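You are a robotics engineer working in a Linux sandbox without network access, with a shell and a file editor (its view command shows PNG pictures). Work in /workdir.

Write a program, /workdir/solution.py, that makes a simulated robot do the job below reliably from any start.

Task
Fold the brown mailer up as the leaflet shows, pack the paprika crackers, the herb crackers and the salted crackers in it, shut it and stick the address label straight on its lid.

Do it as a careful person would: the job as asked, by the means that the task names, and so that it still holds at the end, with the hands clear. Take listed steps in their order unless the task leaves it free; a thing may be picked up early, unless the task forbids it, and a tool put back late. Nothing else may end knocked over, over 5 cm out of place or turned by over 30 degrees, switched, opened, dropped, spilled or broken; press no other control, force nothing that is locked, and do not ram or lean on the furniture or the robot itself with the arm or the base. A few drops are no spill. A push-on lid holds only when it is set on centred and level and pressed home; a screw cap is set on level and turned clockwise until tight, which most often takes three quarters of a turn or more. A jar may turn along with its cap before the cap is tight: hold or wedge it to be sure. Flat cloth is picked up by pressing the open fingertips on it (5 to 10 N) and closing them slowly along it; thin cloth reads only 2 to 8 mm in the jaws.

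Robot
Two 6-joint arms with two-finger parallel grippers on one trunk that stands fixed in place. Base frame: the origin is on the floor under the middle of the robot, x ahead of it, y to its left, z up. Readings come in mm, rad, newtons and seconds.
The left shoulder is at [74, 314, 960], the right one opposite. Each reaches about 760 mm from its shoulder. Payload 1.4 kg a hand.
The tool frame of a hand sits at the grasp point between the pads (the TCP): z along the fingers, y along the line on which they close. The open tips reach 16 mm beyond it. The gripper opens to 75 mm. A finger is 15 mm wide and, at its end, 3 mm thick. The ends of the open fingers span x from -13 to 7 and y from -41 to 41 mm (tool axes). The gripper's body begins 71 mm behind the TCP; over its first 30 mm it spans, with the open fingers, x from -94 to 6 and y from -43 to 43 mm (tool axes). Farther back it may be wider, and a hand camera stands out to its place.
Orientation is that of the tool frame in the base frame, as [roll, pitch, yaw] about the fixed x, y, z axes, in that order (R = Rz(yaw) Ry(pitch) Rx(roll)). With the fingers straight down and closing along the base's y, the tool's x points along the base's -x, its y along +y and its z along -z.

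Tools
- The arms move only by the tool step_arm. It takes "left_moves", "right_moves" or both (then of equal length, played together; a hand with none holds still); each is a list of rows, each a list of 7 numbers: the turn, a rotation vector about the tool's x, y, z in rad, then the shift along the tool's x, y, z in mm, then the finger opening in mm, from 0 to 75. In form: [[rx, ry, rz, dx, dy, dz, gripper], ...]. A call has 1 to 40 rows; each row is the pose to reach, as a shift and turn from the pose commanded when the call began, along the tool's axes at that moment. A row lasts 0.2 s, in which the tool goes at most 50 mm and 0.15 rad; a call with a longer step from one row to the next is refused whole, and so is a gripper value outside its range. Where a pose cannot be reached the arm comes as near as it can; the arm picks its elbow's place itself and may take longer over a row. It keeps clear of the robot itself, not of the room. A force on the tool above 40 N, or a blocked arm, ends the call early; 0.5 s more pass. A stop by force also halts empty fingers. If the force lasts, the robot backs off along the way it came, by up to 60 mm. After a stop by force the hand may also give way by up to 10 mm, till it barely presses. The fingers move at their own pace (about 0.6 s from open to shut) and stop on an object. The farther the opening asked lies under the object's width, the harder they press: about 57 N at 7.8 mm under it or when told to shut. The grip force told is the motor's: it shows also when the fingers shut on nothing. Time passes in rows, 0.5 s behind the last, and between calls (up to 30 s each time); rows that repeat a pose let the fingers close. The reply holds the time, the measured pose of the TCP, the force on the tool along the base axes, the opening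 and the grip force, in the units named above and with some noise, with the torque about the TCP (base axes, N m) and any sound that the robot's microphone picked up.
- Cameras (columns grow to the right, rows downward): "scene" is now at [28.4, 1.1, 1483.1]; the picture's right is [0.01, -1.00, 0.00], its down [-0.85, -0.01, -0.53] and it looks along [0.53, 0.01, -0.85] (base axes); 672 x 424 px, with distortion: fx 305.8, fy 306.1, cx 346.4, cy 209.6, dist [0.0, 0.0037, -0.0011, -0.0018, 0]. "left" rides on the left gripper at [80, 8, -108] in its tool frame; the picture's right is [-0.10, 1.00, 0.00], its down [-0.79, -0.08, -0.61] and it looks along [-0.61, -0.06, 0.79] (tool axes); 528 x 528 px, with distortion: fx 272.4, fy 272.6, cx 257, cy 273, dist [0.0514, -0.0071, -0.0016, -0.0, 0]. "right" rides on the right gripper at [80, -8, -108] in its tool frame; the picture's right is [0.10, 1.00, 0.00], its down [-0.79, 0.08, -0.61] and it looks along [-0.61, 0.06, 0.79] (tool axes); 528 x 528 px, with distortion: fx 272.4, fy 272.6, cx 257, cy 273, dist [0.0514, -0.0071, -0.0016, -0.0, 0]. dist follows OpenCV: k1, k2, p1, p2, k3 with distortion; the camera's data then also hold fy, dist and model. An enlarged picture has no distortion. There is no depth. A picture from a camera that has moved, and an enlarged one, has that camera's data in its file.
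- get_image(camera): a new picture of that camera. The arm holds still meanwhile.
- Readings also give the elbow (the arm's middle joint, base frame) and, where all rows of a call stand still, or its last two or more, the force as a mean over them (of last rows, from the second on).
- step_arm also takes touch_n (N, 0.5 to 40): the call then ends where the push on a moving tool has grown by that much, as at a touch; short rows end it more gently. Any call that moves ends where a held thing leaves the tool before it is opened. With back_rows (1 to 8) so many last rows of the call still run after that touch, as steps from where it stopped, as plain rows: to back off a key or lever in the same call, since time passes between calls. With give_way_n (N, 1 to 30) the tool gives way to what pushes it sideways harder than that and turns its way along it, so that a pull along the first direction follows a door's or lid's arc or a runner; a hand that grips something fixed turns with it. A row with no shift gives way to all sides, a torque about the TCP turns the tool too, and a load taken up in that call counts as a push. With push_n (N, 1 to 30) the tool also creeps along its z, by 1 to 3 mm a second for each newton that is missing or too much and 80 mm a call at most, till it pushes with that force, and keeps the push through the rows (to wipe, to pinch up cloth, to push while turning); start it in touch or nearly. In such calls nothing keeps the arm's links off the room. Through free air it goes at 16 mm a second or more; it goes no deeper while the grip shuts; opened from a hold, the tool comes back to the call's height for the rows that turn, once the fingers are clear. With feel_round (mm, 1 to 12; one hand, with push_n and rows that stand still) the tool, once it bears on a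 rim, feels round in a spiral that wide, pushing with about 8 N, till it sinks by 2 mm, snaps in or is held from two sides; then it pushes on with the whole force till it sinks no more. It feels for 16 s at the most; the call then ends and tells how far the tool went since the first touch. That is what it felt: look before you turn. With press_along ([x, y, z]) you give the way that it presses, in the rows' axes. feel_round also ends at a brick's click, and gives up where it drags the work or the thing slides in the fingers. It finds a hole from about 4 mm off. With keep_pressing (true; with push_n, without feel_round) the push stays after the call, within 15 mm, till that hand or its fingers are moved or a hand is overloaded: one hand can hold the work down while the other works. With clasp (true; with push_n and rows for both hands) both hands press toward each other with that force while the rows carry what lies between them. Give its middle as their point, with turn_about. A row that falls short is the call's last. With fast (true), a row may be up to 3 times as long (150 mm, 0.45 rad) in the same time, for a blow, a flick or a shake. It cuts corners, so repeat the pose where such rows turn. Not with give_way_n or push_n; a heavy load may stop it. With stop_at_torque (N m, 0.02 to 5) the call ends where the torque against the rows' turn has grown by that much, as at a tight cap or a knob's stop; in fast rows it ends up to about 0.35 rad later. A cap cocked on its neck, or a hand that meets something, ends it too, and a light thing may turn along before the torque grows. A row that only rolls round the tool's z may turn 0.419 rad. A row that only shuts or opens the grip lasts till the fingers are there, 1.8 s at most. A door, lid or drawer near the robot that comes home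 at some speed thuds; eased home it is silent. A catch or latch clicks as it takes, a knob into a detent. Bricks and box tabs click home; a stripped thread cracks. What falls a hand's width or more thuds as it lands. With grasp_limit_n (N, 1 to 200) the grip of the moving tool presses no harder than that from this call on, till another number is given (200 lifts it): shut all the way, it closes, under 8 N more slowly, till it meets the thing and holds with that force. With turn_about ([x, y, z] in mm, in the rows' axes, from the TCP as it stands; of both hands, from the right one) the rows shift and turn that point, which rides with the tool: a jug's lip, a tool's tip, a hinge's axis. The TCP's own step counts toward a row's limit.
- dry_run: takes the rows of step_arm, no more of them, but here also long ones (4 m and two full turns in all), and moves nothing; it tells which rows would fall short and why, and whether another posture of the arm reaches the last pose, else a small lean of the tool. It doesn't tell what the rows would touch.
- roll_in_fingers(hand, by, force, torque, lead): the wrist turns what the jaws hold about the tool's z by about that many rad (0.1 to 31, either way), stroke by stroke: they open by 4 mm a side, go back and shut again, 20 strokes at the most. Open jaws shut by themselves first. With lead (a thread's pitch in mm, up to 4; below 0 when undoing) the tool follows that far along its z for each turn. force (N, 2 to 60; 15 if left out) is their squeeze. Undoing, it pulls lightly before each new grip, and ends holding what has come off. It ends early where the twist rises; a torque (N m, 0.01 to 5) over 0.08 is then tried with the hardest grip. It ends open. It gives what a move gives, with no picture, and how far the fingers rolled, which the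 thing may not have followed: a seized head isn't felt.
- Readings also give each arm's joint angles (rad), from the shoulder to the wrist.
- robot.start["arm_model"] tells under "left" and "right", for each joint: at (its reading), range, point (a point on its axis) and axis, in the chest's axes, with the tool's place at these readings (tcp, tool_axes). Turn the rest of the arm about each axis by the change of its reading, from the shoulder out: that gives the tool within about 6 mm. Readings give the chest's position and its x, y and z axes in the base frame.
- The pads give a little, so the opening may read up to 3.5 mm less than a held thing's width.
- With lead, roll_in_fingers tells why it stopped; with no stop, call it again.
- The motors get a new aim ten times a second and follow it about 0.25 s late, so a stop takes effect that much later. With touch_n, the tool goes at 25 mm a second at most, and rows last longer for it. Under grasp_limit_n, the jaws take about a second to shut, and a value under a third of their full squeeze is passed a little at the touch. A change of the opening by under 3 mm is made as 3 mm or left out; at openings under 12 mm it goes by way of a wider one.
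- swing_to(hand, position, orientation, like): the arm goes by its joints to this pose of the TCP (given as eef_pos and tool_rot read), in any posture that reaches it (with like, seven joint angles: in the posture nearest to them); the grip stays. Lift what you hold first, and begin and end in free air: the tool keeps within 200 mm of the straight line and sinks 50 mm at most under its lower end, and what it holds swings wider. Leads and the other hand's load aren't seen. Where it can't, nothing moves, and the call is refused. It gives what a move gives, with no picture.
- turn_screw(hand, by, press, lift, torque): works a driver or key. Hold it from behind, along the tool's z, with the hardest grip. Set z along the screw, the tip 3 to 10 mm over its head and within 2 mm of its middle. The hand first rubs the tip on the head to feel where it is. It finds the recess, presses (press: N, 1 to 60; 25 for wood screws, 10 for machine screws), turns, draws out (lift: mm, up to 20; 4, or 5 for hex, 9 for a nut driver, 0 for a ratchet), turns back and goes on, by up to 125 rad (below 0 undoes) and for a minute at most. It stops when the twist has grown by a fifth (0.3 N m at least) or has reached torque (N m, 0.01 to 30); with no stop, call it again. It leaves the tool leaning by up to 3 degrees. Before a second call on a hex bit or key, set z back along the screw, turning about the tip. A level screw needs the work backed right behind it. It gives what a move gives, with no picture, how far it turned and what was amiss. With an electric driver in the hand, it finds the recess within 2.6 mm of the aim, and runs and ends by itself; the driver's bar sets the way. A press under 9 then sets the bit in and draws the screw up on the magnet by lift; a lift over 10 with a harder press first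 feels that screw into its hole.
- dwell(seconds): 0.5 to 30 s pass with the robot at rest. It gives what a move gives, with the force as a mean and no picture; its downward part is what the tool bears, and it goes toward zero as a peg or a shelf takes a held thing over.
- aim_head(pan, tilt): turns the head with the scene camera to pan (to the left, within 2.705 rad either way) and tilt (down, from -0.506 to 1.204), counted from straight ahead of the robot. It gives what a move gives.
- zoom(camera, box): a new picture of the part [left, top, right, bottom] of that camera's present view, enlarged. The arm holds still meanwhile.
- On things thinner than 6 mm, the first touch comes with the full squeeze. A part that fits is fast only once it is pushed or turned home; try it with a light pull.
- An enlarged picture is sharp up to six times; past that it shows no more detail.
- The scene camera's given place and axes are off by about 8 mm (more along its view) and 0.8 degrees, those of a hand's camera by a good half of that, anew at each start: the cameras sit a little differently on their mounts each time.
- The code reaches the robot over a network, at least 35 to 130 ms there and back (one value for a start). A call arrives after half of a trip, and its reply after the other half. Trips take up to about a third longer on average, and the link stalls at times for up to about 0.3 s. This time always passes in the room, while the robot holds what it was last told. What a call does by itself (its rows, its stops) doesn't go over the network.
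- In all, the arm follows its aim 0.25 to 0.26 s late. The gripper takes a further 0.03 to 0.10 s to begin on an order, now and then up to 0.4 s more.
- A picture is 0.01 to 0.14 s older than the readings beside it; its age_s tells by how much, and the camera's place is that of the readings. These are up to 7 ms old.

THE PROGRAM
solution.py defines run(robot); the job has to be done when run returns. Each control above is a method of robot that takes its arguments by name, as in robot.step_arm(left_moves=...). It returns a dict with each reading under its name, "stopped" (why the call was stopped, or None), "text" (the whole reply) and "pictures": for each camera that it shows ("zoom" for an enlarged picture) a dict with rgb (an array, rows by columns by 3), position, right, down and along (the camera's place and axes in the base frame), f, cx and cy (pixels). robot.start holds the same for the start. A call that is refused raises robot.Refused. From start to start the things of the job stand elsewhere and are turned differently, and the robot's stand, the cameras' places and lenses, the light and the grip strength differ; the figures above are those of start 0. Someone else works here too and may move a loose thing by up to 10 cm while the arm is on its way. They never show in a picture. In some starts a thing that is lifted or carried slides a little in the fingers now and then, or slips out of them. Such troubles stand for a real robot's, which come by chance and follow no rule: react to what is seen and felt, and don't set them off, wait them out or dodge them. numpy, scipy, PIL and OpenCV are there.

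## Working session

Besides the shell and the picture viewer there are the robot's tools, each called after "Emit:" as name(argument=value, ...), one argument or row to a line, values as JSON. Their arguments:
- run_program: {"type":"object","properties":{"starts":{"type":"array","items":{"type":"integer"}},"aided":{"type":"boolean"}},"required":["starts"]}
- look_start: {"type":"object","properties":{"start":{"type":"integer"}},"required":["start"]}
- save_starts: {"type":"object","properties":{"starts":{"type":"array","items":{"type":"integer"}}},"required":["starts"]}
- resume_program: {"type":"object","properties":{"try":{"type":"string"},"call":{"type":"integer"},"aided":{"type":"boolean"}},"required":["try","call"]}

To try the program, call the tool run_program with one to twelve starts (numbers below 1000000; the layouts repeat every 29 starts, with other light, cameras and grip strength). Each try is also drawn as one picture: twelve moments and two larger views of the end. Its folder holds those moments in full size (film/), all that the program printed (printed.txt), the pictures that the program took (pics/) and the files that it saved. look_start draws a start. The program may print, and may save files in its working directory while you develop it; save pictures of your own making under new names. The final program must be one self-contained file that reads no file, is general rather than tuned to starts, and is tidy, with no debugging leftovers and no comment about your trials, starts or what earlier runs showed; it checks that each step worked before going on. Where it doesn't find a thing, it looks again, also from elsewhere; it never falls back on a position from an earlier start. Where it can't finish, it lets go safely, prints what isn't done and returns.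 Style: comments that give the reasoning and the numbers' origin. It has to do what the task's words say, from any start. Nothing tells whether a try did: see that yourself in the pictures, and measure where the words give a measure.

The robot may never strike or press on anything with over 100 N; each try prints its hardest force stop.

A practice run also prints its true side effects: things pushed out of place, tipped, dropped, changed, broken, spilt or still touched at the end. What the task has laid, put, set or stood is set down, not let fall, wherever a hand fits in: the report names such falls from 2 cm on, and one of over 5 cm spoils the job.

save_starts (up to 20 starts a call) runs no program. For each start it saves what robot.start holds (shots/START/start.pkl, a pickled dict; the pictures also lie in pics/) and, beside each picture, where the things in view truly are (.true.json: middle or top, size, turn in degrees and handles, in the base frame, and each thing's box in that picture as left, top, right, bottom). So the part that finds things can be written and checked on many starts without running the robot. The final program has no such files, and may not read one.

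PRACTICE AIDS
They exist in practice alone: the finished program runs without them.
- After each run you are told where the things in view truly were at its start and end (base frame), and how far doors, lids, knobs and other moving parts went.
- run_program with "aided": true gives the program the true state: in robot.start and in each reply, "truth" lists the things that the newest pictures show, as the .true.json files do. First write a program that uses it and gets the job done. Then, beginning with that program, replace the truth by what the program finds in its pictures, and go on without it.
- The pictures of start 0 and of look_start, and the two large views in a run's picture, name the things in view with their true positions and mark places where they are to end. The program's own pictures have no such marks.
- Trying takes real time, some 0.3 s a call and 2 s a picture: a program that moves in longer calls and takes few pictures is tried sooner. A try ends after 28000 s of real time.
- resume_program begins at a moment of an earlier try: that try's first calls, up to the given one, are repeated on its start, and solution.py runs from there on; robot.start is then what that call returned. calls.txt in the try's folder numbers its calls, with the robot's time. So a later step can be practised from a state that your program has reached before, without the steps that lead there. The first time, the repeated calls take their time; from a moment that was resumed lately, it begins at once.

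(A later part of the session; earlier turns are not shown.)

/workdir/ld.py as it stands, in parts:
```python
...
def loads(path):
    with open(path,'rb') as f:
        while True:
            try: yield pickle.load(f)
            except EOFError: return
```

```bash
cd /workdir; cat m/i_pack.py m/x_dev.py
```

```text
# ------------------------------------------------------------------ packing

# The boxes lie side by side, clear of the walls where the lid's wings and tuck flap go in.
# The middle one goes first, since the fingers need a free side to open in.
SLOTS = (0, -49, 49)
PACKER = 'left'  # the tray stands on the left


def box_grip(P, R):
    """For a box with the middle of its underside at P: the hand leans back, away from the upright lid."""
    return at(P + R @ [5, 0, 7], R @ rot(Y, -35) @ DOWN, 62)


def slot_grip(y):
    """At the sides the hand rolls inward a little, so that its outer finger clears the wall."""
    return opened(box_grip(np.array([4, y, CARD + 2.5 * abs(np.sign(y))]), rot(X, 7 * np.sign(y))), 0)


def set_in(job, y):
    grip = slot_grip(y)
    job.move(PACKER, shifted(grip, [-25, 0, 100]))
    job.expect_grip(PACKER, 37, 46)
    job.go({PACKER: [shifted(grip, [-20, 0, 70]), shifted(grip, 15 * Z)]}, 20)
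    job.go({PACKER: [grip, at(force=-Z)]}, 5)
    job.go({PACKER: [at(opening=47)] * 3 + [at(grip.P + [-15, 0, 60]), at(grip.P + [-40, 0, 95])]}, 20)


def best_grip(job, box):
    """The better of the two ways round to grip a box (x, y, height of its underside, turn); None if neither does."""
    P, best = job.axes.T @ (box[:3] - job.origin), (None, 8)
    for turn in (0, 180):
        grip = box_grip(P, rot(Z, box[3] + turn - job.place[2]))
        q, room = job.arms[PACKER].solve(job.origin + (grip.P + [[0, 0, 0], [0, 0, 55]]) @ job.axes.T, job.axes @ grip.R)
        score = min(150 * room.min(), 25, hand_gap(grip.P, grip.R, 50, card_points(job.angles, ['base'])) + 8,
                    block_gap(job.arms[PACKER].balls(q[0], 62), TRUNK).min() - 35) - grip.R[0, 0]
        best = max(best, (grip, score), key=lambda pair: pair[1])
    return best[0]


def pull_closer(job, box):
    """A box beyond the grip's reach is raked toward the robot; leaning forward, the arm reaches further."""
    R = rot(Z, (box[3] + 135) % 90 - 45 - job.place[2])
    depth = CRACKERS[0] if abs(cos(box[3])) > 0.7 else CRACKERS[1]
    P = job.axes.T @ (box[:3] - job.origin) + R @ [depth / 2 + 14, 0, 8]
    rake = at(P, R @ rot(Y, -42) @ DOWN, 32)
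    job.move(PACKER, shifted(rake, [-15, 0, 45]))
    job.go({PACKER: [shifted(rake, 16 * Z), rake]}, 8)
    end = shifted(rake, -R[:, 0] * np.clip(box[0] - 535, 40, 130))
    job.go({PACKER: [end, shifted(end, [12, 0, 8]), shifted(end, [12, 0, 60])]}, 12)


def pack_one(job):
    """Pack the next box; one that is out of reach waits till those in front of it are gone."""
    if any(job.holds.values()) or not job.packed:
        if not any(job.holds.values()):
            take_side(job, PACKER)
        bring(job, lambda job: (job.release(), [set_in(job, y) for y in SLOTS], job.release(), hold_lid(job, CLOSER)))
        job.release()
    job.park()
    job.look()
    boxes = {name: job.find_box(name) for name in BOXES if name not in job.packed}
    grips = {name: best_grip(job, box) for name, box in boxes.items()}
    name = next((name for name in grips if grips[name]), None)
    if name is None:
        return pull_closer(job, min(boxes.values(), key=lambda box: box[0]))
    box, grip = boxes[name], grips[name]
    for _ in range(3):
        job.move(PACKER, shifted(grip, 55 * Z))
        seen = job.find_box_below(name, box)
        grip = seen is not None and best_grip(job, seen)
        if not grip:
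            raise Trouble(f'the {name} crackers are no longer where they were')
        box, moved = seen, norm(seen[:2] - box[:2])
        if moved < 15:
            break
    job.go({PACKER: [shifted(grip, 25 * Z), grip]}, 15)
    job.go({PACKER: [opened(grip, 0)] * 2}, grasp_limit_n=12)  # holds 25 g well and does not dent the box
    job.expect_grip(PACKER, 37, 46)
    job.go({PACKER: [at(grip.P + 60 * Z)]}, 20)
    job.arms[PACKER].burden = 45
    slot = next(y for y in SLOTS if y not in job.packed.values())
    set_in(job, slot)
    job.arms[PACKER].burden = 0
    job.packed[name] = slot
    job.park()
    job.check_packed()


# ------------------------------------------------------------------ the lid

HINGE = np.array([WALL_X, 0, CARD / 2 + LID_X - WALL_X])  # of the lid, once the back wall stands
WING_GRIP = 62, 110, 64  # up, y and slant for lid_grip


def hold_lid(job, hand):
    job.look('lid')
    take(job, hand, lid_grip(hand, 'lid', job.angles, 60, 72, 65), 'lid', 36, 80)
    job.go({hand: [lid_grip(hand, 'lid', {}, 60, 72, 65)]})
    job.angles['lid'] = 0


def twist_flap(job, hand, flap, grip, furthest, force):
    """Grip a flap and turn it about its crease as far as the wrist goes."""
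    def way(angle):
        return lid_grip(hand, flap, {flap: angle}, *grip)
    take(job, hand, way(job.angles[flap]), flap, 32, 55)
    job.go({hand: [loaded(way(angle), force) for angle in np.linspace(job.angles[flap], furthest, 7)[1:]]}, turn=0.13)
    job.go({hand: [way(furthest * share) for share in (0.85, 0.7, 0.56)]}, turn=0.13)
    let_go(job, hand, 24, 45)
    job.angles[flap] = furthest / 2


def lid_pinch(hand, y, opening=0, push=0, lid=0):
    """Jaws round the lid from its side, the rear finger close behind it. The closer grips high enough for its
    camera to pass over the feeder, the other hand low enough to stay clear of the folding tuck flap."""
    up, y, slant = (62, y + 6, 65) if hand == CLOSER else (50, y, 74)
    way = lid_grip(hand, 'lid', {'lid': lid}, up, y, slant, max(0, opening / 2 - 8.5))
    return at(way.P, way.R, opening, -SIDE[hand] * push * Y)


def fold_wing(job, hand):
    """A wing has to rest beyond square to pass inside the side wall, so it is creased and then squeezed flat on the lid."""
    wing = hand + ' wing'
    if job.angles[wing] < 35:
        twist_flap(job, hand, wing, WING_GRIP, 93, -1.5 * Z)
        job.go({hand: [drawn_back(lid_grip(hand, wing, {wing: 25}, *WING_GRIP), 60, 30), lid_pinch(hand, 145, 36)]}, 20, 0.13)
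    else:
        job.move(hand, lid_pinch(hand, 150, 36))
    job.look()
    job.go({hand: [lid_pinch(hand, 140, 36), lid_pinch(hand, 112, 36, 1), lid_pinch(hand, 85, 36, 3.5),
                   lid_pinch(hand, 60, 36, 3)]}, 12)
    job.go({hand: [lid_pinch(hand, 60, 18, 1)] * 2 + [lid_pinch(hand, 60)] * 3})
    job.expect_grip(hand, 5, 14)
    job.angles[wing], job.holds[hand] = 172, 'lid and wing'


def lid_axes(slope, tuck):
    """For a lid that slopes up toward the robot: its far crease, the lid's and the tuck flap's direction and outer normal."""
    along, out = np.array([-cos(slope), 0, sin(slope)]), np.array([sin(slope), 0, cos(slope)])
    return (HINGE + (TUCK_X - LID_X) * along, along, out,
            along * cos(tuck) - out * sin(tuck), along * sin(tuck) + out * cos(tuck))


def across_lid(hand, tilt):
    """Jaws that close along x, tilted toward the robot; leaning aside makes room for the other hand."""
    return rot(Y, -tilt) @ rot(X, -SIDE[hand] * 15) @ rot(Z, -SIDE[hand] * 90) @ DOWN


def knee(hand, slope, tuck, on_lid, on_flap, force=(0, 0, 0)):
    """Astride the tuck flap's crease: one fingertip on the lid, one on the flap, so far from the crease."""
    crease, along, out, flap, flap_out = lid_axes(slope, tuck)
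    rear, fore = crease - on_lid * along + CARD / 2 * out, crease + on_flap * flap + CARD / 2 * flap_out
    span = rear - fore
    tilt = max(6, np.degrees(np.arctan2(span[2], span[0])))
    return at(fore + norm(span) / 2 * rot(Y, -tilt) @ X + SIDE[hand] * 12 * Y, across_lid(hand, tilt), norm(span), force)


def fold_tuck(job, hand):
    """The holder lowers the lid; the other hand then bends the tuck flap well past square."""
    holder = other(hand)

    def held(way, newtons, pushed=at(Z)):
        force = -newtons * Z - pushed.load[:3] * [0.5, 0, 0.5]
        moment = np.cross(way.P - HINGE, force) + np.cross(pushed.P - HINGE, pushed.load[:3])
        return loaded(way, force, -(0.14 + moment[1] / 1000) * Y)  # 0.14 N m keeps the lid's own crease bent
    job.go({holder: [held(lid_pinch(holder, 60, lid=lid), 6) for lid in np.linspace(5, 53, 6)]})
    job.angles['lid'] = 53
    job.look('lid', 'tuck')
    slope, tuck, grip = 90 - job.angles['lid'], job.angles['tuck'], job.aim(holder)
    job.move(hand, drawn_back(knee(hand, slope, tuck, 24, 38), 45))
    job.go({hand: [drawn_back(knee(hand, slope, tuck, 24, 38), 4)]}, 15)
    ways = []
    for angle, on_lid, on_flap, lid_push, flap_push in (
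            (tuck, 24, 38, 1, 0), (tuck + 8, 24, 38, 1.5, 2), (55, 24, 38, 1.5, 3), (65, 24, 38, 1.5, 3.5), (75, 24, 38, 1.5, 3.5),
            (85, 26, 38, 1.5, 3), (95, 28, 37, 2, 2.5), (105, 30, 35, 2, 2), (120, 34, 34, 3, 2)):
        _, _, out, _, flap_out = lid_axes(slope, angle)
        ways.append(knee(hand, slope, max(angle, tuck), on_lid, on_flap, -lid_push * out - flap_push * flap_out))
    job.go({hand: ways, holder: [held(grip, 8, way) for way in ways]}, 6)
    job.go({hand: [drawn_back(ways[-1], 60, 60)], holder: [held(grip, 4)]}, 15)
    job.angles['tuck'] = 53
    job.move(hand)
    grip = lid_pinch(holder, 60, lid=20)
    job.go({holder: [lid_pinch(holder, 60, lid=38), grip]})
    job.go({holder: [opened(shifted(grip, -12 * X), 36)] * 3 + [drawn_back(shifted(grip, -12 * X), 90, 36)]}, 15)
    job.holds[holder] = None
    job.angles.update({'lid': 25, holder + ' wing': 103})


def leave_lid(job, hand):
    job.go({hand: [lid_pinch(hand, 60, 24)] * 2 + [lid_pinch(hand, 90, 30), lid_pinch(hand, 150, 30)]}, 20)
    job.holds[hand], job.angles[hand + ' wing'] = None, 103


def fold_lid_flaps(job, closer):
    """The closer holds the lid at first; the hands then take turns, each holding while it squeezes its wing."""
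    second = other(closer)
    bear(job, closer, 5)
    job.look('tuck', 'left wing', 'right wing')
    if job.angles['tuck'] < 28:
        twist_flap(job, second, 'tuck', (TUCK_X - LID_X + 30, 42, 42), 74, (0, 0, 0))
    fold_wing(job, second)
    bear(job, second, 6)
    let_go(job, closer, 30, 75)
    job.look(closer + ' wing')
    fold_wing(job, closer)
    leave_lid(job, closer)
    fold_tuck(job, closer)


def prepare_lid(job):
    job.release()
    job.go({PACKER: [at(opening=30)]}, grasp_limit_n=200)
    hold_lid(job, CLOSER)
    bring(job, lambda job: (fold_lid_flaps(job, CLOSER), close_lid(job, CLOSER)))
    fold_lid_flaps(job, CLOSER)
    job.park()
    job.look('lid', 'tuck', 'left wing', 'right wing')


def close_lid(job, hand):
    """Pushing the tuck flap toward the lid's hinge folds it without lowering the lid; so it gets behind the front wall."""
    helper, s = other(hand), SIDE[hand]
    slope, tuck = 90 - job.angles['lid'], job.angles['tuck']

    def push(slope, tuck, on_lid, on_flap, ahead, down):
        return knee(hand, slope, tuck, on_lid, on_flap, (ahead, 0, -down))

    def backstop(gap, newtons=0):
        return at([WALL_X + 7.5 + gap, s * 12, 42], rot(Y, -8) @ rot(X, s * 48) @ rot(Z, s * 90) @ DOWN, 0, -newtons * X)

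    def press(slope, tilt, on_lid, opening, newtons, gap=0):
        crease, along, out, _, _ = lid_axes(slope, 0)
        P = crease - on_lid * along + (CARD / 2 + gap) * out - opening / 2 * rot(Y, -tilt) @ X + s * 12 * Y
        return at(P, across_lid(hand, tilt), opening, -newtons * out)
    job.move(hand, drawn_back(push(slope, tuck, 24, 40, 0, 0), 40))
    job.go({hand: [drawn_back(push(slope, tuck, 24, 40, 0, 0), 4)]}, 20)
    job.go({hand: [push(slope, tuck, 24, 40, 0, 1), push(slope / 2 + 19, tuck + 8, 24, 40, 0, 2),
                   push(38, tuck + 12, 24, 40, 0, 2)]}, 8)
    job.angles.update(lid=54, tuck=tuck + 10)
    job.move(helper, backstop(25))
    job.go({helper: [backstop(2)]}, 10)
    stages = ((37, 80, 25, 39, 1, 2), (36, 92, 27, 38, 2.5, 2), (35, 102, 30, 37, 3.5, 1.5), (35, 110, 32, 36, 4.5, 1.5),
              (29, 110, 32, 34, 4.5, 2), (24, 110, 32, 30, 4.5, 2), (19, 108, 30, 25, 4, 2.5))
    job.go({hand: [push(*stage) for stage in stages], helper: [backstop(0, stage[4]) for stage in stages]}, 5)
    job.go({hand: [push(19, 108, 30, 25, 0, 2.5), press(19, 25, 28, 55, 3), press(10, 22, 25, 75, 4), press(0, 22, 22, 75, 6),
                   press(0, 22, 22, 75, 9)], helper: [backstop(0)] * 2 + [backstop(15)]}, 6)
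    job.go({hand: [press(0, 22, 22, 75, 0), press(0, 22, 22, 75, 0, 70)]}, 12)
    job.angles.update(lid=90, tuck=89)


def shut(job):
    job.release()
    close_lid(job, CLOSER)
    job.park()
    job.look('lid', 'tuck', 'left wing', 'right wing')


# ------------------------------------------------------------------ the label

CLOSER = LABELLER = 'right'  # the feeder stands on the right
LABEL_SPOT = np.array([2, -20, HINGE[2] + CARD / 2])  # as on the leaflet, beside the print on the lid
BITE = 25.0  # the fingertips grip this far in front of the label's middle, on the part that overhangs the feeder


def label_grip(middle, axes, tilt):
    return at(middle - BITE * axes[:, 0], axes @ rot(Y, tilt) @ frame(X, Z), 0)


def peel_label(job):
    hand, arm = LABELLER, job.arms[LABELLER]
    for _ in range(3):
        place = job.find_label()
        middle = job.axes.T @ [*(place - job.place)[:2], FEEDER[2]]
        grips = [label_grip(middle, rot(Z, place[2] - job.place[2]), tilt) for tilt in (30, 40, 50, 60)]
        # A flat grip bends the label least, but near the shoulder only a steep one can be reached.
        grip = max(grips, key=lambda way: min(0.15, arm.solve(job.origin + job.axes @ drawn_back(way, 45).P,
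                                                              job.axes @ way.R)[1]))
        job.move(hand, drawn_back(grip, 45, 44))
        if norm(job.find_label()[:2] - place[:2]) < 3:
            break
    job.go({hand: [opened(grip, 44)] + [grip] * 3}, 10)
    job.holds[hand] = 'label'
    job.go({hand: [shifted(grip, [-3, 0, 12]), shifted(grip, [-5, 0, 30])]}, 5)
    job.go({hand: [shifted(grip, [-5, 0, 90])]}, 15)


def stick_label(job):
    """The label's far end touches first; the other hand holds it down while the sticky jaws come away."""
    hand, helper = LABELLER, other(LABELLER)
    grip = label_grip(LABEL_SPOT, np.eye(3), 30)
    finger = at(LABEL_SPOT + [21, 14, 0], rot(X, -50) @ rot(Y, -5) @ rot(Z, -90) @ DOWN, 0)
    job.move(hand, shifted(grip, [5, 0, 75]))
    job.go({hand: [shifted(grip, [8, 0, 36])]}, 8)
    job.go({hand: [shifted(grip, [4, 0, 20]), shifted(grip, [1, 0, 6])]}, 4)
    job.move(helper, shifted(finger, [0, 20, 50]))
    job.go({helper: [shifted(finger, 10 * Z)]}, 15)
    job.go({helper: pressing(finger.P, 9)}, 3)
    job.go({hand: [at(opening=8)] * 2 + [at(grip.P + [-10, 0, 8]), at(grip.P + [-35, 0, 12])]}, 4)
    job.holds[hand] = None
    job.go({hand: [at(grip.P + [-55, -20, 50])], helper: [finger, shifted(finger, 12 * Z)]}, 15)
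    job.move(hand)


def press_label(job):
    hand, R = other(LABELLER), rot(X, -20) @ rot(Y, -10) @ DOWN
    job.move(hand, at(LABEL_SPOT + [32, 0, 25], R, 0))
    for x in (32, 16, 0, -16, -32):  # from the end that sticks already
        P = LABEL_SPOT + x * X
        job.go({hand: [at(P + 12 * Z), at(P + 4 * Z)] + pressing(P, 7) + [at(P), at(P + 12 * Z)]}, 12)


def put_label_on(job):
    if job.holds[LABELLER] != 'label':
        job.park()
        job.look()
        peel_label(job)
    job.arms[LABELLER].burden = 70
    stick_label(job)
    job.arms[LABELLER].burden = 0
    job.labelled = True
    press_label(job)


import pickle, sys, time, traceback, os
LOG=open('log.txt','w')
np.set_printoptions(precision=1,suppress=True,linewidth=200)
def log(*a): print(*a,file=LOG,flush=True)
NAMES={'front wall':'front','back wall':'back','lid':'lid','tuck flap':'tuck'}
for _h in SIDE: NAMES.update({f'{_h} {a}':f'{_h} {b}' for a,b in (('outer wall','outer'),('wall top','top'),('inner wall','inner'),('front ear','front ear'),('back ear','back ear'),('lid wing','wing'))})
def short(k): return ''.join(w[0] for w in k.split()) if ' ' in k else k[0].upper()
class Spy:
    def __init__(s,r): s.r=r; s.start=r.start; s.Refused=r.Refused; s.n=0; s.T={}; s.fresh={}; s.age={}; s.note(r.start)
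    def note(s,rep):
        s.fresh={t['name']:t for t in rep.get('truth',[])}; s.T.update(s.fresh); s.age.update(dict.fromkeys(s.fresh,s.n))
    def __getattr__(s,name):
        f=getattr(s.r,name)
        def call(**k):
            s.n+=1; rep=f(**k); s.note(rep); return rep
        return call
def where():
    f=[x.name for x in traceback.extract_stack() if x.name not in('bring_and','<lambda>','work','go','play','send','run','work_through','look','dev_work','<module>','call','where','main','look_afresh')]
    return '/'.join(f[-2:])
class DevJob(Job):
    gauge=None; shown=None; looks=0
    def true_state(s,T=None):
        T=s.robot.T if T is None else T; m=T.get('brown mailer'); pl=None
        if m and s.gauge is not None:
            t0,c0=s.gauge; p=np.array([*m['centre'][:2],m['yaw']+90.]); pl=np.r_[c0[:2]+rot(Z,c0[2]-t0[2])[:2,:2]@(p-t0)[:2],(p[2]+c0[2]-t0[2]+90)%180-90]
        return pl,{NAMES[k[13:]]:float(t['now']) for k,t in T.items() if k[13:] in NAMES and 'now' in t}
    def changes(s):
        if s.gauge is None: return ''
        pl,a=s.true_state(); o=[]; s.shown=s.shown or {}
        for k,v in a.items():
            if abs(v-s.shown.get(k,0))>2.5: s.shown[k]=v; o.append('%s=%d'%(short(k),v))
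        d=np.r_[((pl-s.place)[:2])@s.axes[:2,:2],pl[2]-s.place[2],s.robot.T['brown mailer']['tilt']]
        if np.abs(d-s.shown.get('d',0)).max()>1.9: s.shown['d']=d; o.append('off(%d,%d,%d) tilt %d'%tuple(np.round(d)))
        for k,t in s.robot.T.items():
            if 'mailer' not in k and 'centre' in t:
                v=np.r_[t['centre'],t.get('yaw',0),t.get('tilt',0)]
                if k in s.shown and np.abs(v-s.shown[k]).max()>2.5:
                    m=s.robot.T['brown mailer']; l=rot(Z,m['yaw']+90).T@(v[:3]-[*m['centre'][:2],740]); o.append('%s(%d,%d,%d|%d,%d)'%(k.split()[0][:5],*l,(v[3]-m['yaw']+180)%180-90,v[4])); s.shown[k]=v
                s.shown.setdefault(k,v)
        return ' '.join(o)
    def send(s,rows,options):
        hs=list(rows); n=len(rows[hs[0]]); h0=len(s.heard)
        try: return super().send(rows,options)
        finally:
            o=[]
            for h in hs:
                w=s.waypoint(h,s.true_joints(h),0); a=s.aim(h); F=s.axes.T@s.reply[h+'_ft_force']
                o.append('%s(%d,%d,%d) e(%d,%d,%d) F(%d,%d,%d) w%.1f'%(h[0].upper(),*np.round(a.P),*np.round(w.P-a.P),*np.round(F),s.width(h)))
            if s.gauge is not None: log('%d %.0fs %s x%d'%(s.robot.n,s.reply['time'],where(),n),*o,s.changes(),s.heard[h0:],'STOP '+s.reply['stopped'][:90] if s.reply['stopped'] else '',*[k for k in s.reply if 'out of reach' in k])
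    def carry(s,hand,place,way=None): log('carry',hand,s.place,'->',np.array(place)); super().carry(hand,place,way)
    def survey(s):
        key='/workdir/cache/%d_%d_%d.pkl'%tuple(np.round(s.robot.start['left_eef_pos'])+np.round(s.robot.start['right_eef_pos']))
        key=key.replace('.pkl','_%d.pkl'%int(s.robot.start['pictures']['scene']['f']*10))
        if CFG.get('cache') and os.path.exists(key):
            for hand in sorted(SIDE, key=lambda hand: -SIDE[hand] * s.reply[hand + '_eef_pos'][1]): s.swing(hand,park_joints(SIDE[hand]))
            s.robot.aim_head(pan=0,tilt=HEAD_TILT); rows={h:a.row for h,a in s.arms.items()}; rep=s.reply
            s.restore(pickle.load(open(key,'rb'))); s.reply=rep; s.overview()
            for h,a in s.arms.items(): a.rest_at(rows[h].command,75)
            s.lead=choose_lead(s)
        else:
            super().survey(); pickle.dump(s.state(),open('survey.pkl','wb')); open('key.txt','w').write(key)
        m=s.robot.T.get('brown mailer')
        if m: s.gauge=np.array([*m['centre'][:2],m['yaw']+90.]),s.place.copy(); log('gauge',*s.gauge,'table',s.table_z,s.edge_x,{k:b.centre for k,b in s.things.items()}); variants(s)
    def state(s):
        d={k:v for k,v in s.__dict__.items() if k not in('robot','arms','reply','things','scene')}
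        d['arms']={h:{k:(tuple(v) if k=='row' else v) for k,v in a.__dict__.items()} for h,a in s.arms.items()}
        d['things']={k:tuple(b) for k,b in s.things.items()}; d['reply']={k:v for k,v in s.reply.items() if k not in('pictures','truth')}
        d['scene']=dict(s.scene.__dict__,rgb=None) if s.scene else None
        return pickle.loads(pickle.dumps(d))
    def restore(s,d):
        d=pickle.loads(pickle.dumps(d))
        for h,a in d.pop('arms').items(): s.arms[h].__dict__.update(a,row=Row(*a['row']))
        s.things={k:Block(*b) for k,b in d.pop('things').items()}; sc=d.pop('scene'); s.scene=View.__new__(View); s.scene.__dict__.update(sc); s.__dict__.update(d)
    def zoom_on(s,*a,**k):
        v=super().zoom_on(*a,**k); s.zooms=None; DevJob.last=v; return v
    def record(s,kind,before,view,**more):
        with open('data.pkl','ab') as f: pickle.dump(dict(kind=kind,n=s.robot.n,where=where(),state=before,view=dict(view.__dict__),true=s.true_state(),fresh=s.true_state(s.robot.fresh),T=dict(s.robot.T),age=dict(s.robot.age),**more),f)
    def hand_view(s,hand):
        v=super().hand_view(hand); s.record('hand',s.state(),v,hand=hand); return v
    def look(s,*doubtful):
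        before=s.state()
        if CFG.get('truth'):
            s.zoom_on(s.card()@s.axes.T+s.origin,35); pl,a=s.true_state()[0],s.true_state({k:t for k,t in s.robot.T.items() if s.robot.age.get(k,0)>=s.robot.n-(2 if NAMES.get(k[13:]) in doubtful else 0)})[1]; s.record('look',before,DevJob.last,doubtful=doubtful)
            log(s.robot.n,'LOOK',where(),'place err',pl-s.place,' '.join('%s %d>%d'%(short(k),s.angles[k],v) for k,v in a.items() if abs(v-s.angles[k])>5),'unseen',*[short(k) for k in s.angles if k not in a])
            s.place=pl; s.angles.update(a)
        else:
            c=time.process_time()
            try: super().look(*doubtful)
            finally:
                s.record('look',before,DevJob.last,doubtful=doubtful,got=(s.place.copy(),dict(s.angles))); pl,a=s.true_state()
                if pl is not None: log(s.robot.n,'LOOK',where(),'%.1fs'%(time.process_time()-c),'moved',s.place-before['place'],'err',s.place-pl,' '.join('%s %d>%d(%d)'%(short(k),before['angles'][k],s.angles[k],v) for k,v in a.items() if abs(v-s.angles[k])>4 or k in doubtful))
                else: log(s.robot.n,'LOOK',where(),'moved',s.place-before['place'],' '.join('%s %d>%d'%(short(k),before['angles'][k],v) for k,v in s.angles.items() if abs(v-before['angles'][k])>5 or k in doubtful))
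    def steps(s):
        out=super().steps()
        def wrap(name,work,done):
            def dev_work(job):
                log('=====',name,'call',job.robot.n,'t %.0f'%job.reply['time'],'wall %.0f'%(time.time()-T0),job.place)
                with open('check.pkl','ab') as f: pickle.dump((job.robot.n,name,job.state(),dict(job.robot.T)),f)
                if name==CFG.get('until') or time.time()-T0>CFG.get('wall',1e9): raise Quit(name)
                try: work(job)
                except Trouble as t:
                    log('TROUBLE',name,t); job.troubles=getattr(job,'troubles',0)+1
                    if job.eyes: job.record('trouble',job.state(),job.zoom_on(job.card()@job.axes.T+job.origin,90))
                    if job.troubles>CFG.get('troubles',99): raise Quit(f'{name}: {t}')
                    raise
            return name,dev_work,done
        return [wrap(*x) for x in out]
class Quit(Exception): pass
def loads(path):
    with open(path,'rb') as f:
        while True:
            try: yield pickle.load(f)
            except EOFError: return
def run(robot):
    global T0,JOB; T0=time.time(); spy=Spy(robot); JOB=job=DevJob(spy)
    for folder,call in CFG.get('resume',()):
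        for n,name,d,T in loads(f'/workdir/runs/{folder}/check.pkl'):
            if n==call and abs(d['reply']['time']-robot.start.get('time',d['reply']['time']))<CFG.get('dt',3) and job.eyes is None: job.restore(d); spy.n=n; spy.T=dict(T,**spy.T); log('resumed',folder,n,name,robot.start.get('time'),d['reply']['time'])
    try: work_through(job,CFG.get('tries',4)); print('left:',[x[0] for x in job.steps()[job.progress:]][:1],'t %.0f wall %.0f'%(job.reply['time'],time.time()-T0))
    except Quit as q: print('quit at',q,'t %.0f wall %.0f'%(job.reply['time'],time.time()-T0))
    except Exception: log(traceback.format_exc()); print(traceback.format_exc()[-400:])

def variants(job):
    global FURTHEST,DWELL,SWAP
    k=tuple(np.round(job.gauge[0][:2]).astype(int))
    FURTHEST,DWELL,SWAP={(451,-2):(128,14,False),(408,-48):(142,20,True),(350,-6):(128,14,False),(477,116):(142,110,True),(450,-120):(128,14,False),(455,-81):(128,60,False),(434,-57):(128,14,True),(426,41):(135,14,False)}.get(k,(128,14,False))
    log('variant',FURTHEST,DWELL,SWAP); job.lead=choose_lead(job)
_best=best_place
def best_place(job,work,places=None):
    c=time.process_time(); x=_best(job,work,places)
    if x[1]>60: log('  cost %.0f'%x[1],x[0],'%.1fs'%(time.process_time()-c))
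    return x
```

```bash
cd /workdir; cat seg.sh; bash seg.sh 084_start10 "===== roll" 45 | cut -c1-230
```

```text
# seg.sh folder from-pattern [lines]
awk -v p="$2" -v n=${3:-30} 'index($0,p)&&!f{f=1} f&&c++<n' runs/$1/log.txt | cut -c1-230
===== roll side wall 1 over call 113 t 257 wall 799 [450.9  50.6  10.5]
carry left [450.9  50.6  10.5] -> [450.   10.6 -20. ]
114 267s carry/carry x12 L(-60,46,31) e(3,0,0) F(-2,-1,0) w2.2 lo=33 off(3,0,1) tilt 1  
115 269s roll_first/bear x6 L(-60,46,31) e(2,2,-3) F(-1,-1,10) w2.2 ro=36 lo=31  
116 LOOK roll_side/roll_first place err [ 2.3 -1.  -0.5]  unseen L T lw rt ri rw
117 272s pull_lid_upright/move x12 R(136,-141,157) e(-2,0,0) F(-2,0,0) w70.0 off(0,0,0) tilt 0  
118 275s roll_first/pull_lid_upright x12 R(81,-72,119) e(2,-3,-2) F(1,-1,2) w2.2 B=75 rw=0  
119 277s roll_first/pull_lid_upright x7 R(50,-72,121) e(9,-5,-4) F(2,-2,7) w2.2   
120 279s roll_first/let_go x7 L(-66,71,74) e(-2,1,-1) F(1,0,0) w30.4 F=70  
121 283s stand_flap_up/move x16 L(-5,224,75) e(0,2,0) F(0,0,0) w0.0   
122 285s roll_over/stand_flap_up x4 L(-5,196,30) e(-2,-2,-3) F(2,2,-1) w0.0   
123 287s roll_over/stand_flap_up x9 L(-5,121,87) e(0,37,-5) F(-1,10,1) w55.9 lfe=79 lo=67 lbe=85  
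124 291s roll_over/fold_top_and_front x15 L(-56,82,71) e(9,40,-3) F(-1,10,1) w71.1 lo=62 li=9 lt=9 lbe=82 lw=19 L=7 off(-3,-6,0) tilt 0  
125 292s roll_over/fold_top_and_front x5 L(-32,78,67) e(-4,12,-10) F(-4,4,2) w62.3 lfe=108 lo=91 li=5 lbe=105 lw=12 L=5  
126 295s roll_over/fold_top_and_front x10 L(-32,66,51) e(14,34,9) F(-3,6,6) w53.0 lfe=97 li=2 lbe=128  
127 298s roll_over/fold_top_and_front x14 L(-5,82,50) e(14,33,14) F(-5,6,8) w57.2   
128 301s roll_over/fold_inner_down x9 L(-5,90,19) e(19,20,20) F(0,4,10) w24.4 li=8 lt=20  
129 303s roll_over/seat x9 L(-5,94,17) e(11,15,9) F(2,3,1) w5.7 lbe=106  
130 306s roll_over/seat x9 L(-5,94,10) e(-12,24,-11) F(2,4,16) w5.7 lbe=126  
131 308s roll_over/seat x7 L(-5,94,20) e(-7,27,-6) F(-1,4,-1) w14.3 li=1 lt=13 lbe=120  
132 310s roll_over/seat x9 L(-5,94,17) e(-7,20,-3) F(-1,3,-1) w5.7 li=6 lt=19 lbe=111  
133 313s roll_over/seat x10 L(-5,94,10) e(-17,23,-12) F(2,6,21) w5.7 lbe=125  
134 315s roll_over/seat x7 L(-5,94,20) e(-10,27,-7) F(-1,5,-1) w14.5 li=1 lt=14 lbe=119 rw=2  
135 317s roll_over/seat x9 L(-5,94,17) e(-7,20,-3) F(0,5,0) w5.7 li=6 lt=19 lbe=109  
136 320s roll_over/seat x10 L(-5,94,10) e(-19,23,-12) F(0,5,17) w5.7 lbe=119  
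137 322s roll_over/seat x7 L(-5,94,20) e(-12,27,-9) F(-2,5,0) w14.3 li=1 lt=14  
TROUBLE roll side wall 1 over the tabs of the left side do not click
139 324s recover/let_go x7 L(-35,94,72) e(-1,14,-2) F(1,2,0) w38.3 lfe=92 li=4 lbe=96 off(-8,-8,1) tilt 0  
140 326s recover/let_go x7 R(53,-118,160) e(1,-1,0) F(-1,-1,-1) w26.4 lfe=81 lo=73 lt=11 lbe=85 L=2 rw=-2 off(-16,-61,-7) tilt 0  
141 329s park/move x9 L(-180,336,339) e(-3,-1,3) F(0,0,-1) w38.5 rfe=73 B=77 off(-20,-63,-7) tilt 0  
142 332s park/move x12 R(87,-391,341) e(0,-1,2) F(0,0,-2) w26.4 li=1 off(-20,-65,-9) tilt 0  
143 LOOK _run_code/recover place err [-41.5 -54.4  -9. ] B 89>77 li 63>1 rw -7>-2 unseen F lfe lbe lo lt
===== roll side wall 1 over call 143 t 332 wall 1049 [410.8 -44.8 -29.5]
144 LOOK hold_front/take_front place err [0. 0. 0.]  unseen F B lfe lbe lo lt lw rfe
145 341s take/move x20 L(-73,70,74) e(-1,0,-3) F(0,0,1) w44.4 F=65 lfe=74 lo=51 B=63 lbe=77 off(0,0,0) tilt 0  
146 344s take_front/take x7 L(-67,45,31) e(2,-1,-1) F(-1,0,1) w2.2 F=81 lfe=78 lo=48 B=60 off(-3,-1,0) tilt 0  
147 344s hold_front/take_front x1 L(-59,45,31) e(2,0,1) F(-2,1,0) w2.2 off(2,-2,0) tilt 2  
carry left [410.8 -44.8 -29.5] -> [400.  -24.8 -30. ]
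148 348s carry/carry x3 L(-59,45,31) e(5,-1,2) F(1,0,0) w2.2 off(5,-3,0) tilt 1  
149 350s roll_first/bear x6 L(-59,45,31) e(2,1,-3) F(0,-1,8) w2.2 ro=31  
150 LOOK roll_side/roll_first place err [ 1.7 -5.1 -0.5] lfe 75>80 B 77>59 lt 38>9 unseen L T rbe rt ri rw
151 352s pull_lid_upright/move x11 R(130,-141,161) e(-1,-1,-3) F(0,0,1) w70.4 off(0,0,0) tilt 0  
152 356s roll_first/pull_lid_upright x12 R(81,-72,119) e(0,-1,-2) F(2,1,0) w2.2   
153 358s roll_first/pull_lid_upright x7 R(50,-72,121) e(7,-3,-4) F(4,0,8) w2.2 lbe=83  
154 360s roll_first/let_go x7 L(-67,73,74) e(-2,0,0) F(0,-1,-1) w30.4 F=70 lfe=74  
```

```bash
cd /workdir; bash seg.sh 084_start2 "===== raise side wall 2" 26 | cut -c1-230; ls runs/084_start0 runs/084_start0/film; grep -h "cost\|TROUBLE" runs/084_start{0,4,5,13}/log.txt
```

```text
===== raise side wall 2 call 111 t 265 wall 884 [490.8  75.6  35.3]
112 268s take_over/let_go x7 R(-62,-71,74) e(-1,-1,-2) F(1,-1,0) w30.2   
113 272s take_over/move x19 R(-341,-329,343) e(-1,1,1) F(0,0,0) w30.2   
114 LOOK take_over/take_front place err [0. 0. 0.]  unseen B rfe rbe ro rt ri rw
115 275s take/move x10 L(-65,70,74) e(-1,0,-1) F(0,0,1) w44.3   
116 277s take_front/take x7 L(-60,45,31) e(0,-1,-1) F(1,1,1) w2.2   
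117 278s take_over/take_front x1 L(-59,45,31) e(1,-1,0) F(0,0,0) w2.2 lo=38  
carry left [490.8  75.6  35.3] -> [470.  205.6  15. ]
118 283s carry/carry x12 L(-59,45,31) e(1,-1,2) F(0,0,0) w2.2 lfe=76 lo=35 off(0,-1,0) tilt 2  
119 LOOK raise_flap/lift_flap place err [ 0.  -1.1  0.3] lo 41>35 unseen L T lw rt ri rw
120 286s lift_flap/move x11 R(0,-250,80) e(1,1,1) F(-3,0,0) w0.0   
121 287s raise_flap/lift_flap x2 L(-59,54,43) e(0,1,0) F(1,0,0) w2.2 off(0,4,0) tilt 11  
122 289s raise_flap/lift_flap x9 R(0,-198,9) e(-2,0,0) F(1,1,0) w0.0   
123 291s raise_flap/lift_flap x4 R(0,-185,56) e(-4,-4,-10) F(-1,-1,-1) w0.0 L(-59,46,31) e(-1,1,-2) F(-2,2,3) w2.2 ro=21 rt=8 ri=7 lo=32 off(1,4,1) tilt 0  
124 293s raise_flap/lift_flap x9 R(0,-89,103) e(2,2,2) F(2,1,0) w0.0 ro=6 rt=31 ri=-1  
125 296s raise_flap/lift_flap x8 R(0,-220,85) e(-2,-2,-7) F(1,0,-1) w0.0   
126 298s raise_flap/move x11 R(-222,-556,343) e(-2,-1,1) F(0,0,0) w0.0   
127 LOOK _run_code/raise_flap place err [1. 5. 1.] ro 42>6 unseen L T lw rt ri rw
===== raise side wall 2 call 127 t 298 wall 992 [471.  209.5  16.3]
carry left [471.  209.5  16.3] -> [480.  199.5  15. ]
128 301s carry/carry x4 L(-60,43,31) e(0,0,-1) F(-1,1,1) w2.2 off(-1,-1,0) tilt 0  
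129 LOOK raise_flap/lift_flap place err [-0.9 -1.   0.3]  unseen L T lw rt ri rw
130 304s lift_flap/move x11 R(0,-250,80) e(0,1,-1) F(1,1,0) w0.0   
131 305s raise_flap/lift_flap x2 L(-59,51,43) e(0,2,-1) F(1,-1,0) w2.2 off(-2,1,-1) tilt 11  
132 308s raise_flap/lift_flap x9 R(0,-198,9) e(-3,-2,-4) F(0,0,0) w0.0   
133 309s raise_flap/lift_flap x4 R(0,-185,56) e(-1,-1,-4) F(0,1,-1) w0.0 L(-59,44,31) e(-1,1,-2) F(1,1,4) w2.2 ro=14 rt=35 ri=1 lo=28 off(-1,0,-1) tilt 0  
runs/084_start0:
calls.txt
check.pkl
data.pkl
film
film.png
log.txt
pics
printed.txt
solution.py

runs/084_start0/film:
00_0s.png
01_20s.png
02_54s.png
03_77s.png
04_102s.png
05_152s.png
06_201s.png
07_286s.png
08_359s.png
09_447s.png
10_566s.png
11_616s.png
  cost 160 [400.  -43.8  10. ] 1.1s
  cost 160 [400.  -43.8  10. ] 1.0s
  cost 109 [470.  -15.8 -10. ] 0.6s
  cost 65 [430.  -28.8   0. ] 2.6s
  cost 84 [430.  -15.9   0. ] 2.5s
TROUBLE shut the lid the arm was stopped: a pose is out of reach
  cost 266 [ 410.  -137.1   10. ] 1.4s
  cost 382 [ 420.  -127.1  -20. ] 1.0s
  cost 266 [ 410.  -137.1   10. ] 1.3s
  cost 382 [ 420.  -127.1  -20. ] 1.0s
  cost 267 [ 390.  -139.2   10. ] 1.0s
  cost 117 [ 430.  -130.8   10. ] 0.9s
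TROUBLE raise the front wall the right hand has not got what it should hold
  cost 272 [ 380.  -136.3   10. ] 0.8s
  cost 165 [490.  -77.2 -40. ] 0.8s
  cost 98 [430.  -74.7  25. ] 1.0s
  cost 114 [450.  -84.7 -25. ] 0.8s
  cost 98 [430.  -74.7  25. ] 0.9s
  cost 114 [450.  -84.7 -25. ] 0.8s
  cost 125 [430.  -77.1  25. ] 1.0s
  cost 108 [400.   17.2   0. ] 2.1s
```

```bash
cd /workdir; cat ld.py ed.py mk.sh; cat > dump.py <<'E'
import sys,pickle,numpy as np,cv2
from ld import *
# dump.py folder out n1 n2 ...
f=sys.argv[1]; ns=[int(x) for x in sys.argv[3:]]; ims=[]
for r in loads(f'runs/{f}/data.pkl'):
    if not ns: print(r['kind'],r['n'],r['where'],r.get('doubtful'))
    elif r['n'] in ns:
        im=r['view']['rgb'].copy(); cv2.putText(im,f"{r['n']} {r['where']}",(5,15),0,0.5,(255,0,0),1); ims.append(im)
if ims:
    while len(ims)%2: ims.append(ims[-1]*0)
    ims=[cv2.resize(i,(672,422)) for i in ims]
    cv2.imwrite(sys.argv[2],np.vstack([np.hstack(ims[i:i+2]) for i in range(0,len(ims),2)])[...,::-1])
E
python3 dump.py 084_start10 /tmp/a.png | tail -12; python3 dump.py 084_start2 /tmp/a.png | tail -8; ls runs/084_start10/film
```

```text
import pickle,glob,time,sys,os
for f in sorted(glob.glob('/workdir/m/[a-w]_*.py')): exec(compile(open(f).read(),f,'exec'))
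np.set_printoptions(precision=1,suppress=True,linewidth=190)
STARTS=[0,1,2,3,4,5,6,7,8,10,13,14]
def cal(s): return pickle.load(open(f'/workdir/runs/079_start{s}/cal.pkl','rb'))
def pic(o): return list(o['reply']['pictures'].values())[0]
def mont(ims,cols,name='a'):
    h=max(i.shape[0] for i in ims); w=max(i.shape[1] for i in ims); ims=[np.pad(i if i.ndim==3 else np.dstack([i]*3),((0,h-i.shape[0]),(0,w-i.shape[1]),(0,0))) for i in ims]
    ims+=[0*ims[0]]*(-len(ims)%cols); cv2.imwrite(f'/workdir/pics/{name}.png',np.vstack([np.hstack(ims[i:i+cols]) for i in range(0,len(ims),cols)])[...,::-1].astype(np.uint8))
def loads(path):
    with open(path,'rb') as f:
        while True:
            try: yield pickle.load(f)
            except EOFError: return
def sub(f,a,b):
    s=open(f).read(); assert s.count(a)==1,(f,a,s.count(a)); open(f,'w').write(s.replace(a,b))
def between(f,a,b,new):
    s=open(f).read(); i=s.index(a); j=s.index(b,i) if b else len(s); open(f,'w').write(s[:i]+new+s[j:])
A,B,C,V,E,F,G,H,I,J,K,D=['m/'+n+'.py' for n in 'a_geom b_mailer c_motion d_vision e_calib f_plan g_walls h_sides i_pack j_track k_job x_dev'.split()]
# usage: bash mk.sh "dict(...)"  -> dev build; no argument -> final build
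cd /workdir
if [ -z "$1" ]; then cat m/[a-w]_*.py > solution.py; else (cat m/[a-w]_*.py; echo "CFG=$1"; cat m/x_dev.py) > solution.py; fi
python3 -c "exec(open('solution.py').read())" && wc -l solution.py
look 105 lift_flap/record ()
look 113 raise_flap/record ('right outer',)
look 116 roll_first/record ('back',)
trouble 138 _run_code/record None
look 143 recover/record ('front', 'back', 'lid', 'tuck', 'left front ear', 'left back ear', 'left outer', 'left top', 'left inner', 'left wing', 'right front ear', 'right back ear', 'right outer', 'right top', 'right inner', 'right wing')
look 144 take_front/record ('front',)
look 150 roll_first/record ('back',)
trouble 164 _run_code/record None
look 171 recover/record ('front', 'back', 'lid', 'tuck', 'left front ear', 'left back ear', 'left outer', 'left top', 'left inner', 'left wing', 'right front ear', 'right back ear', 'right outer', 'right top', 'right inner', 'right wing')
look 172 take_front/record ('front',)
look 178 roll_first/record ('back',)
trouble 193 _run_code/record None
look 111 raise_flap/record ('left outer',)
look 114 take_front/record ('front',)
look 119 lift_flap/record ()
look 127 raise_flap/record ('right outer',)
look 129 lift_flap/record ()
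look 137 raise_flap/record ('right outer',)
look 139 lift_flap/record ()
look 147 raise_flap/record ('right outer',)
00_0s.png
01_23s.png
02_39s.png
03_65s.png
04_94s.png
05_125s.png
06_153s.png
07_203s.png
08_257s.png
09_320s.png
10_379s.png
11_450s.png
```

```bash
cd /workdir; python3 dump.py 084_start10 /tmp/a.png 116 138; python3 dump.py 084_start2 /tmp/b.png 119 127; python3 - <<'E'
import cv2,numpy as np
a=cv2.imread('/tmp/a.png');b=cv2.imread('/tmp/b.png');cv2.imwrite('/tmp/c.png',np.vstack([a,b]))
E
```

```text
(no output)
```

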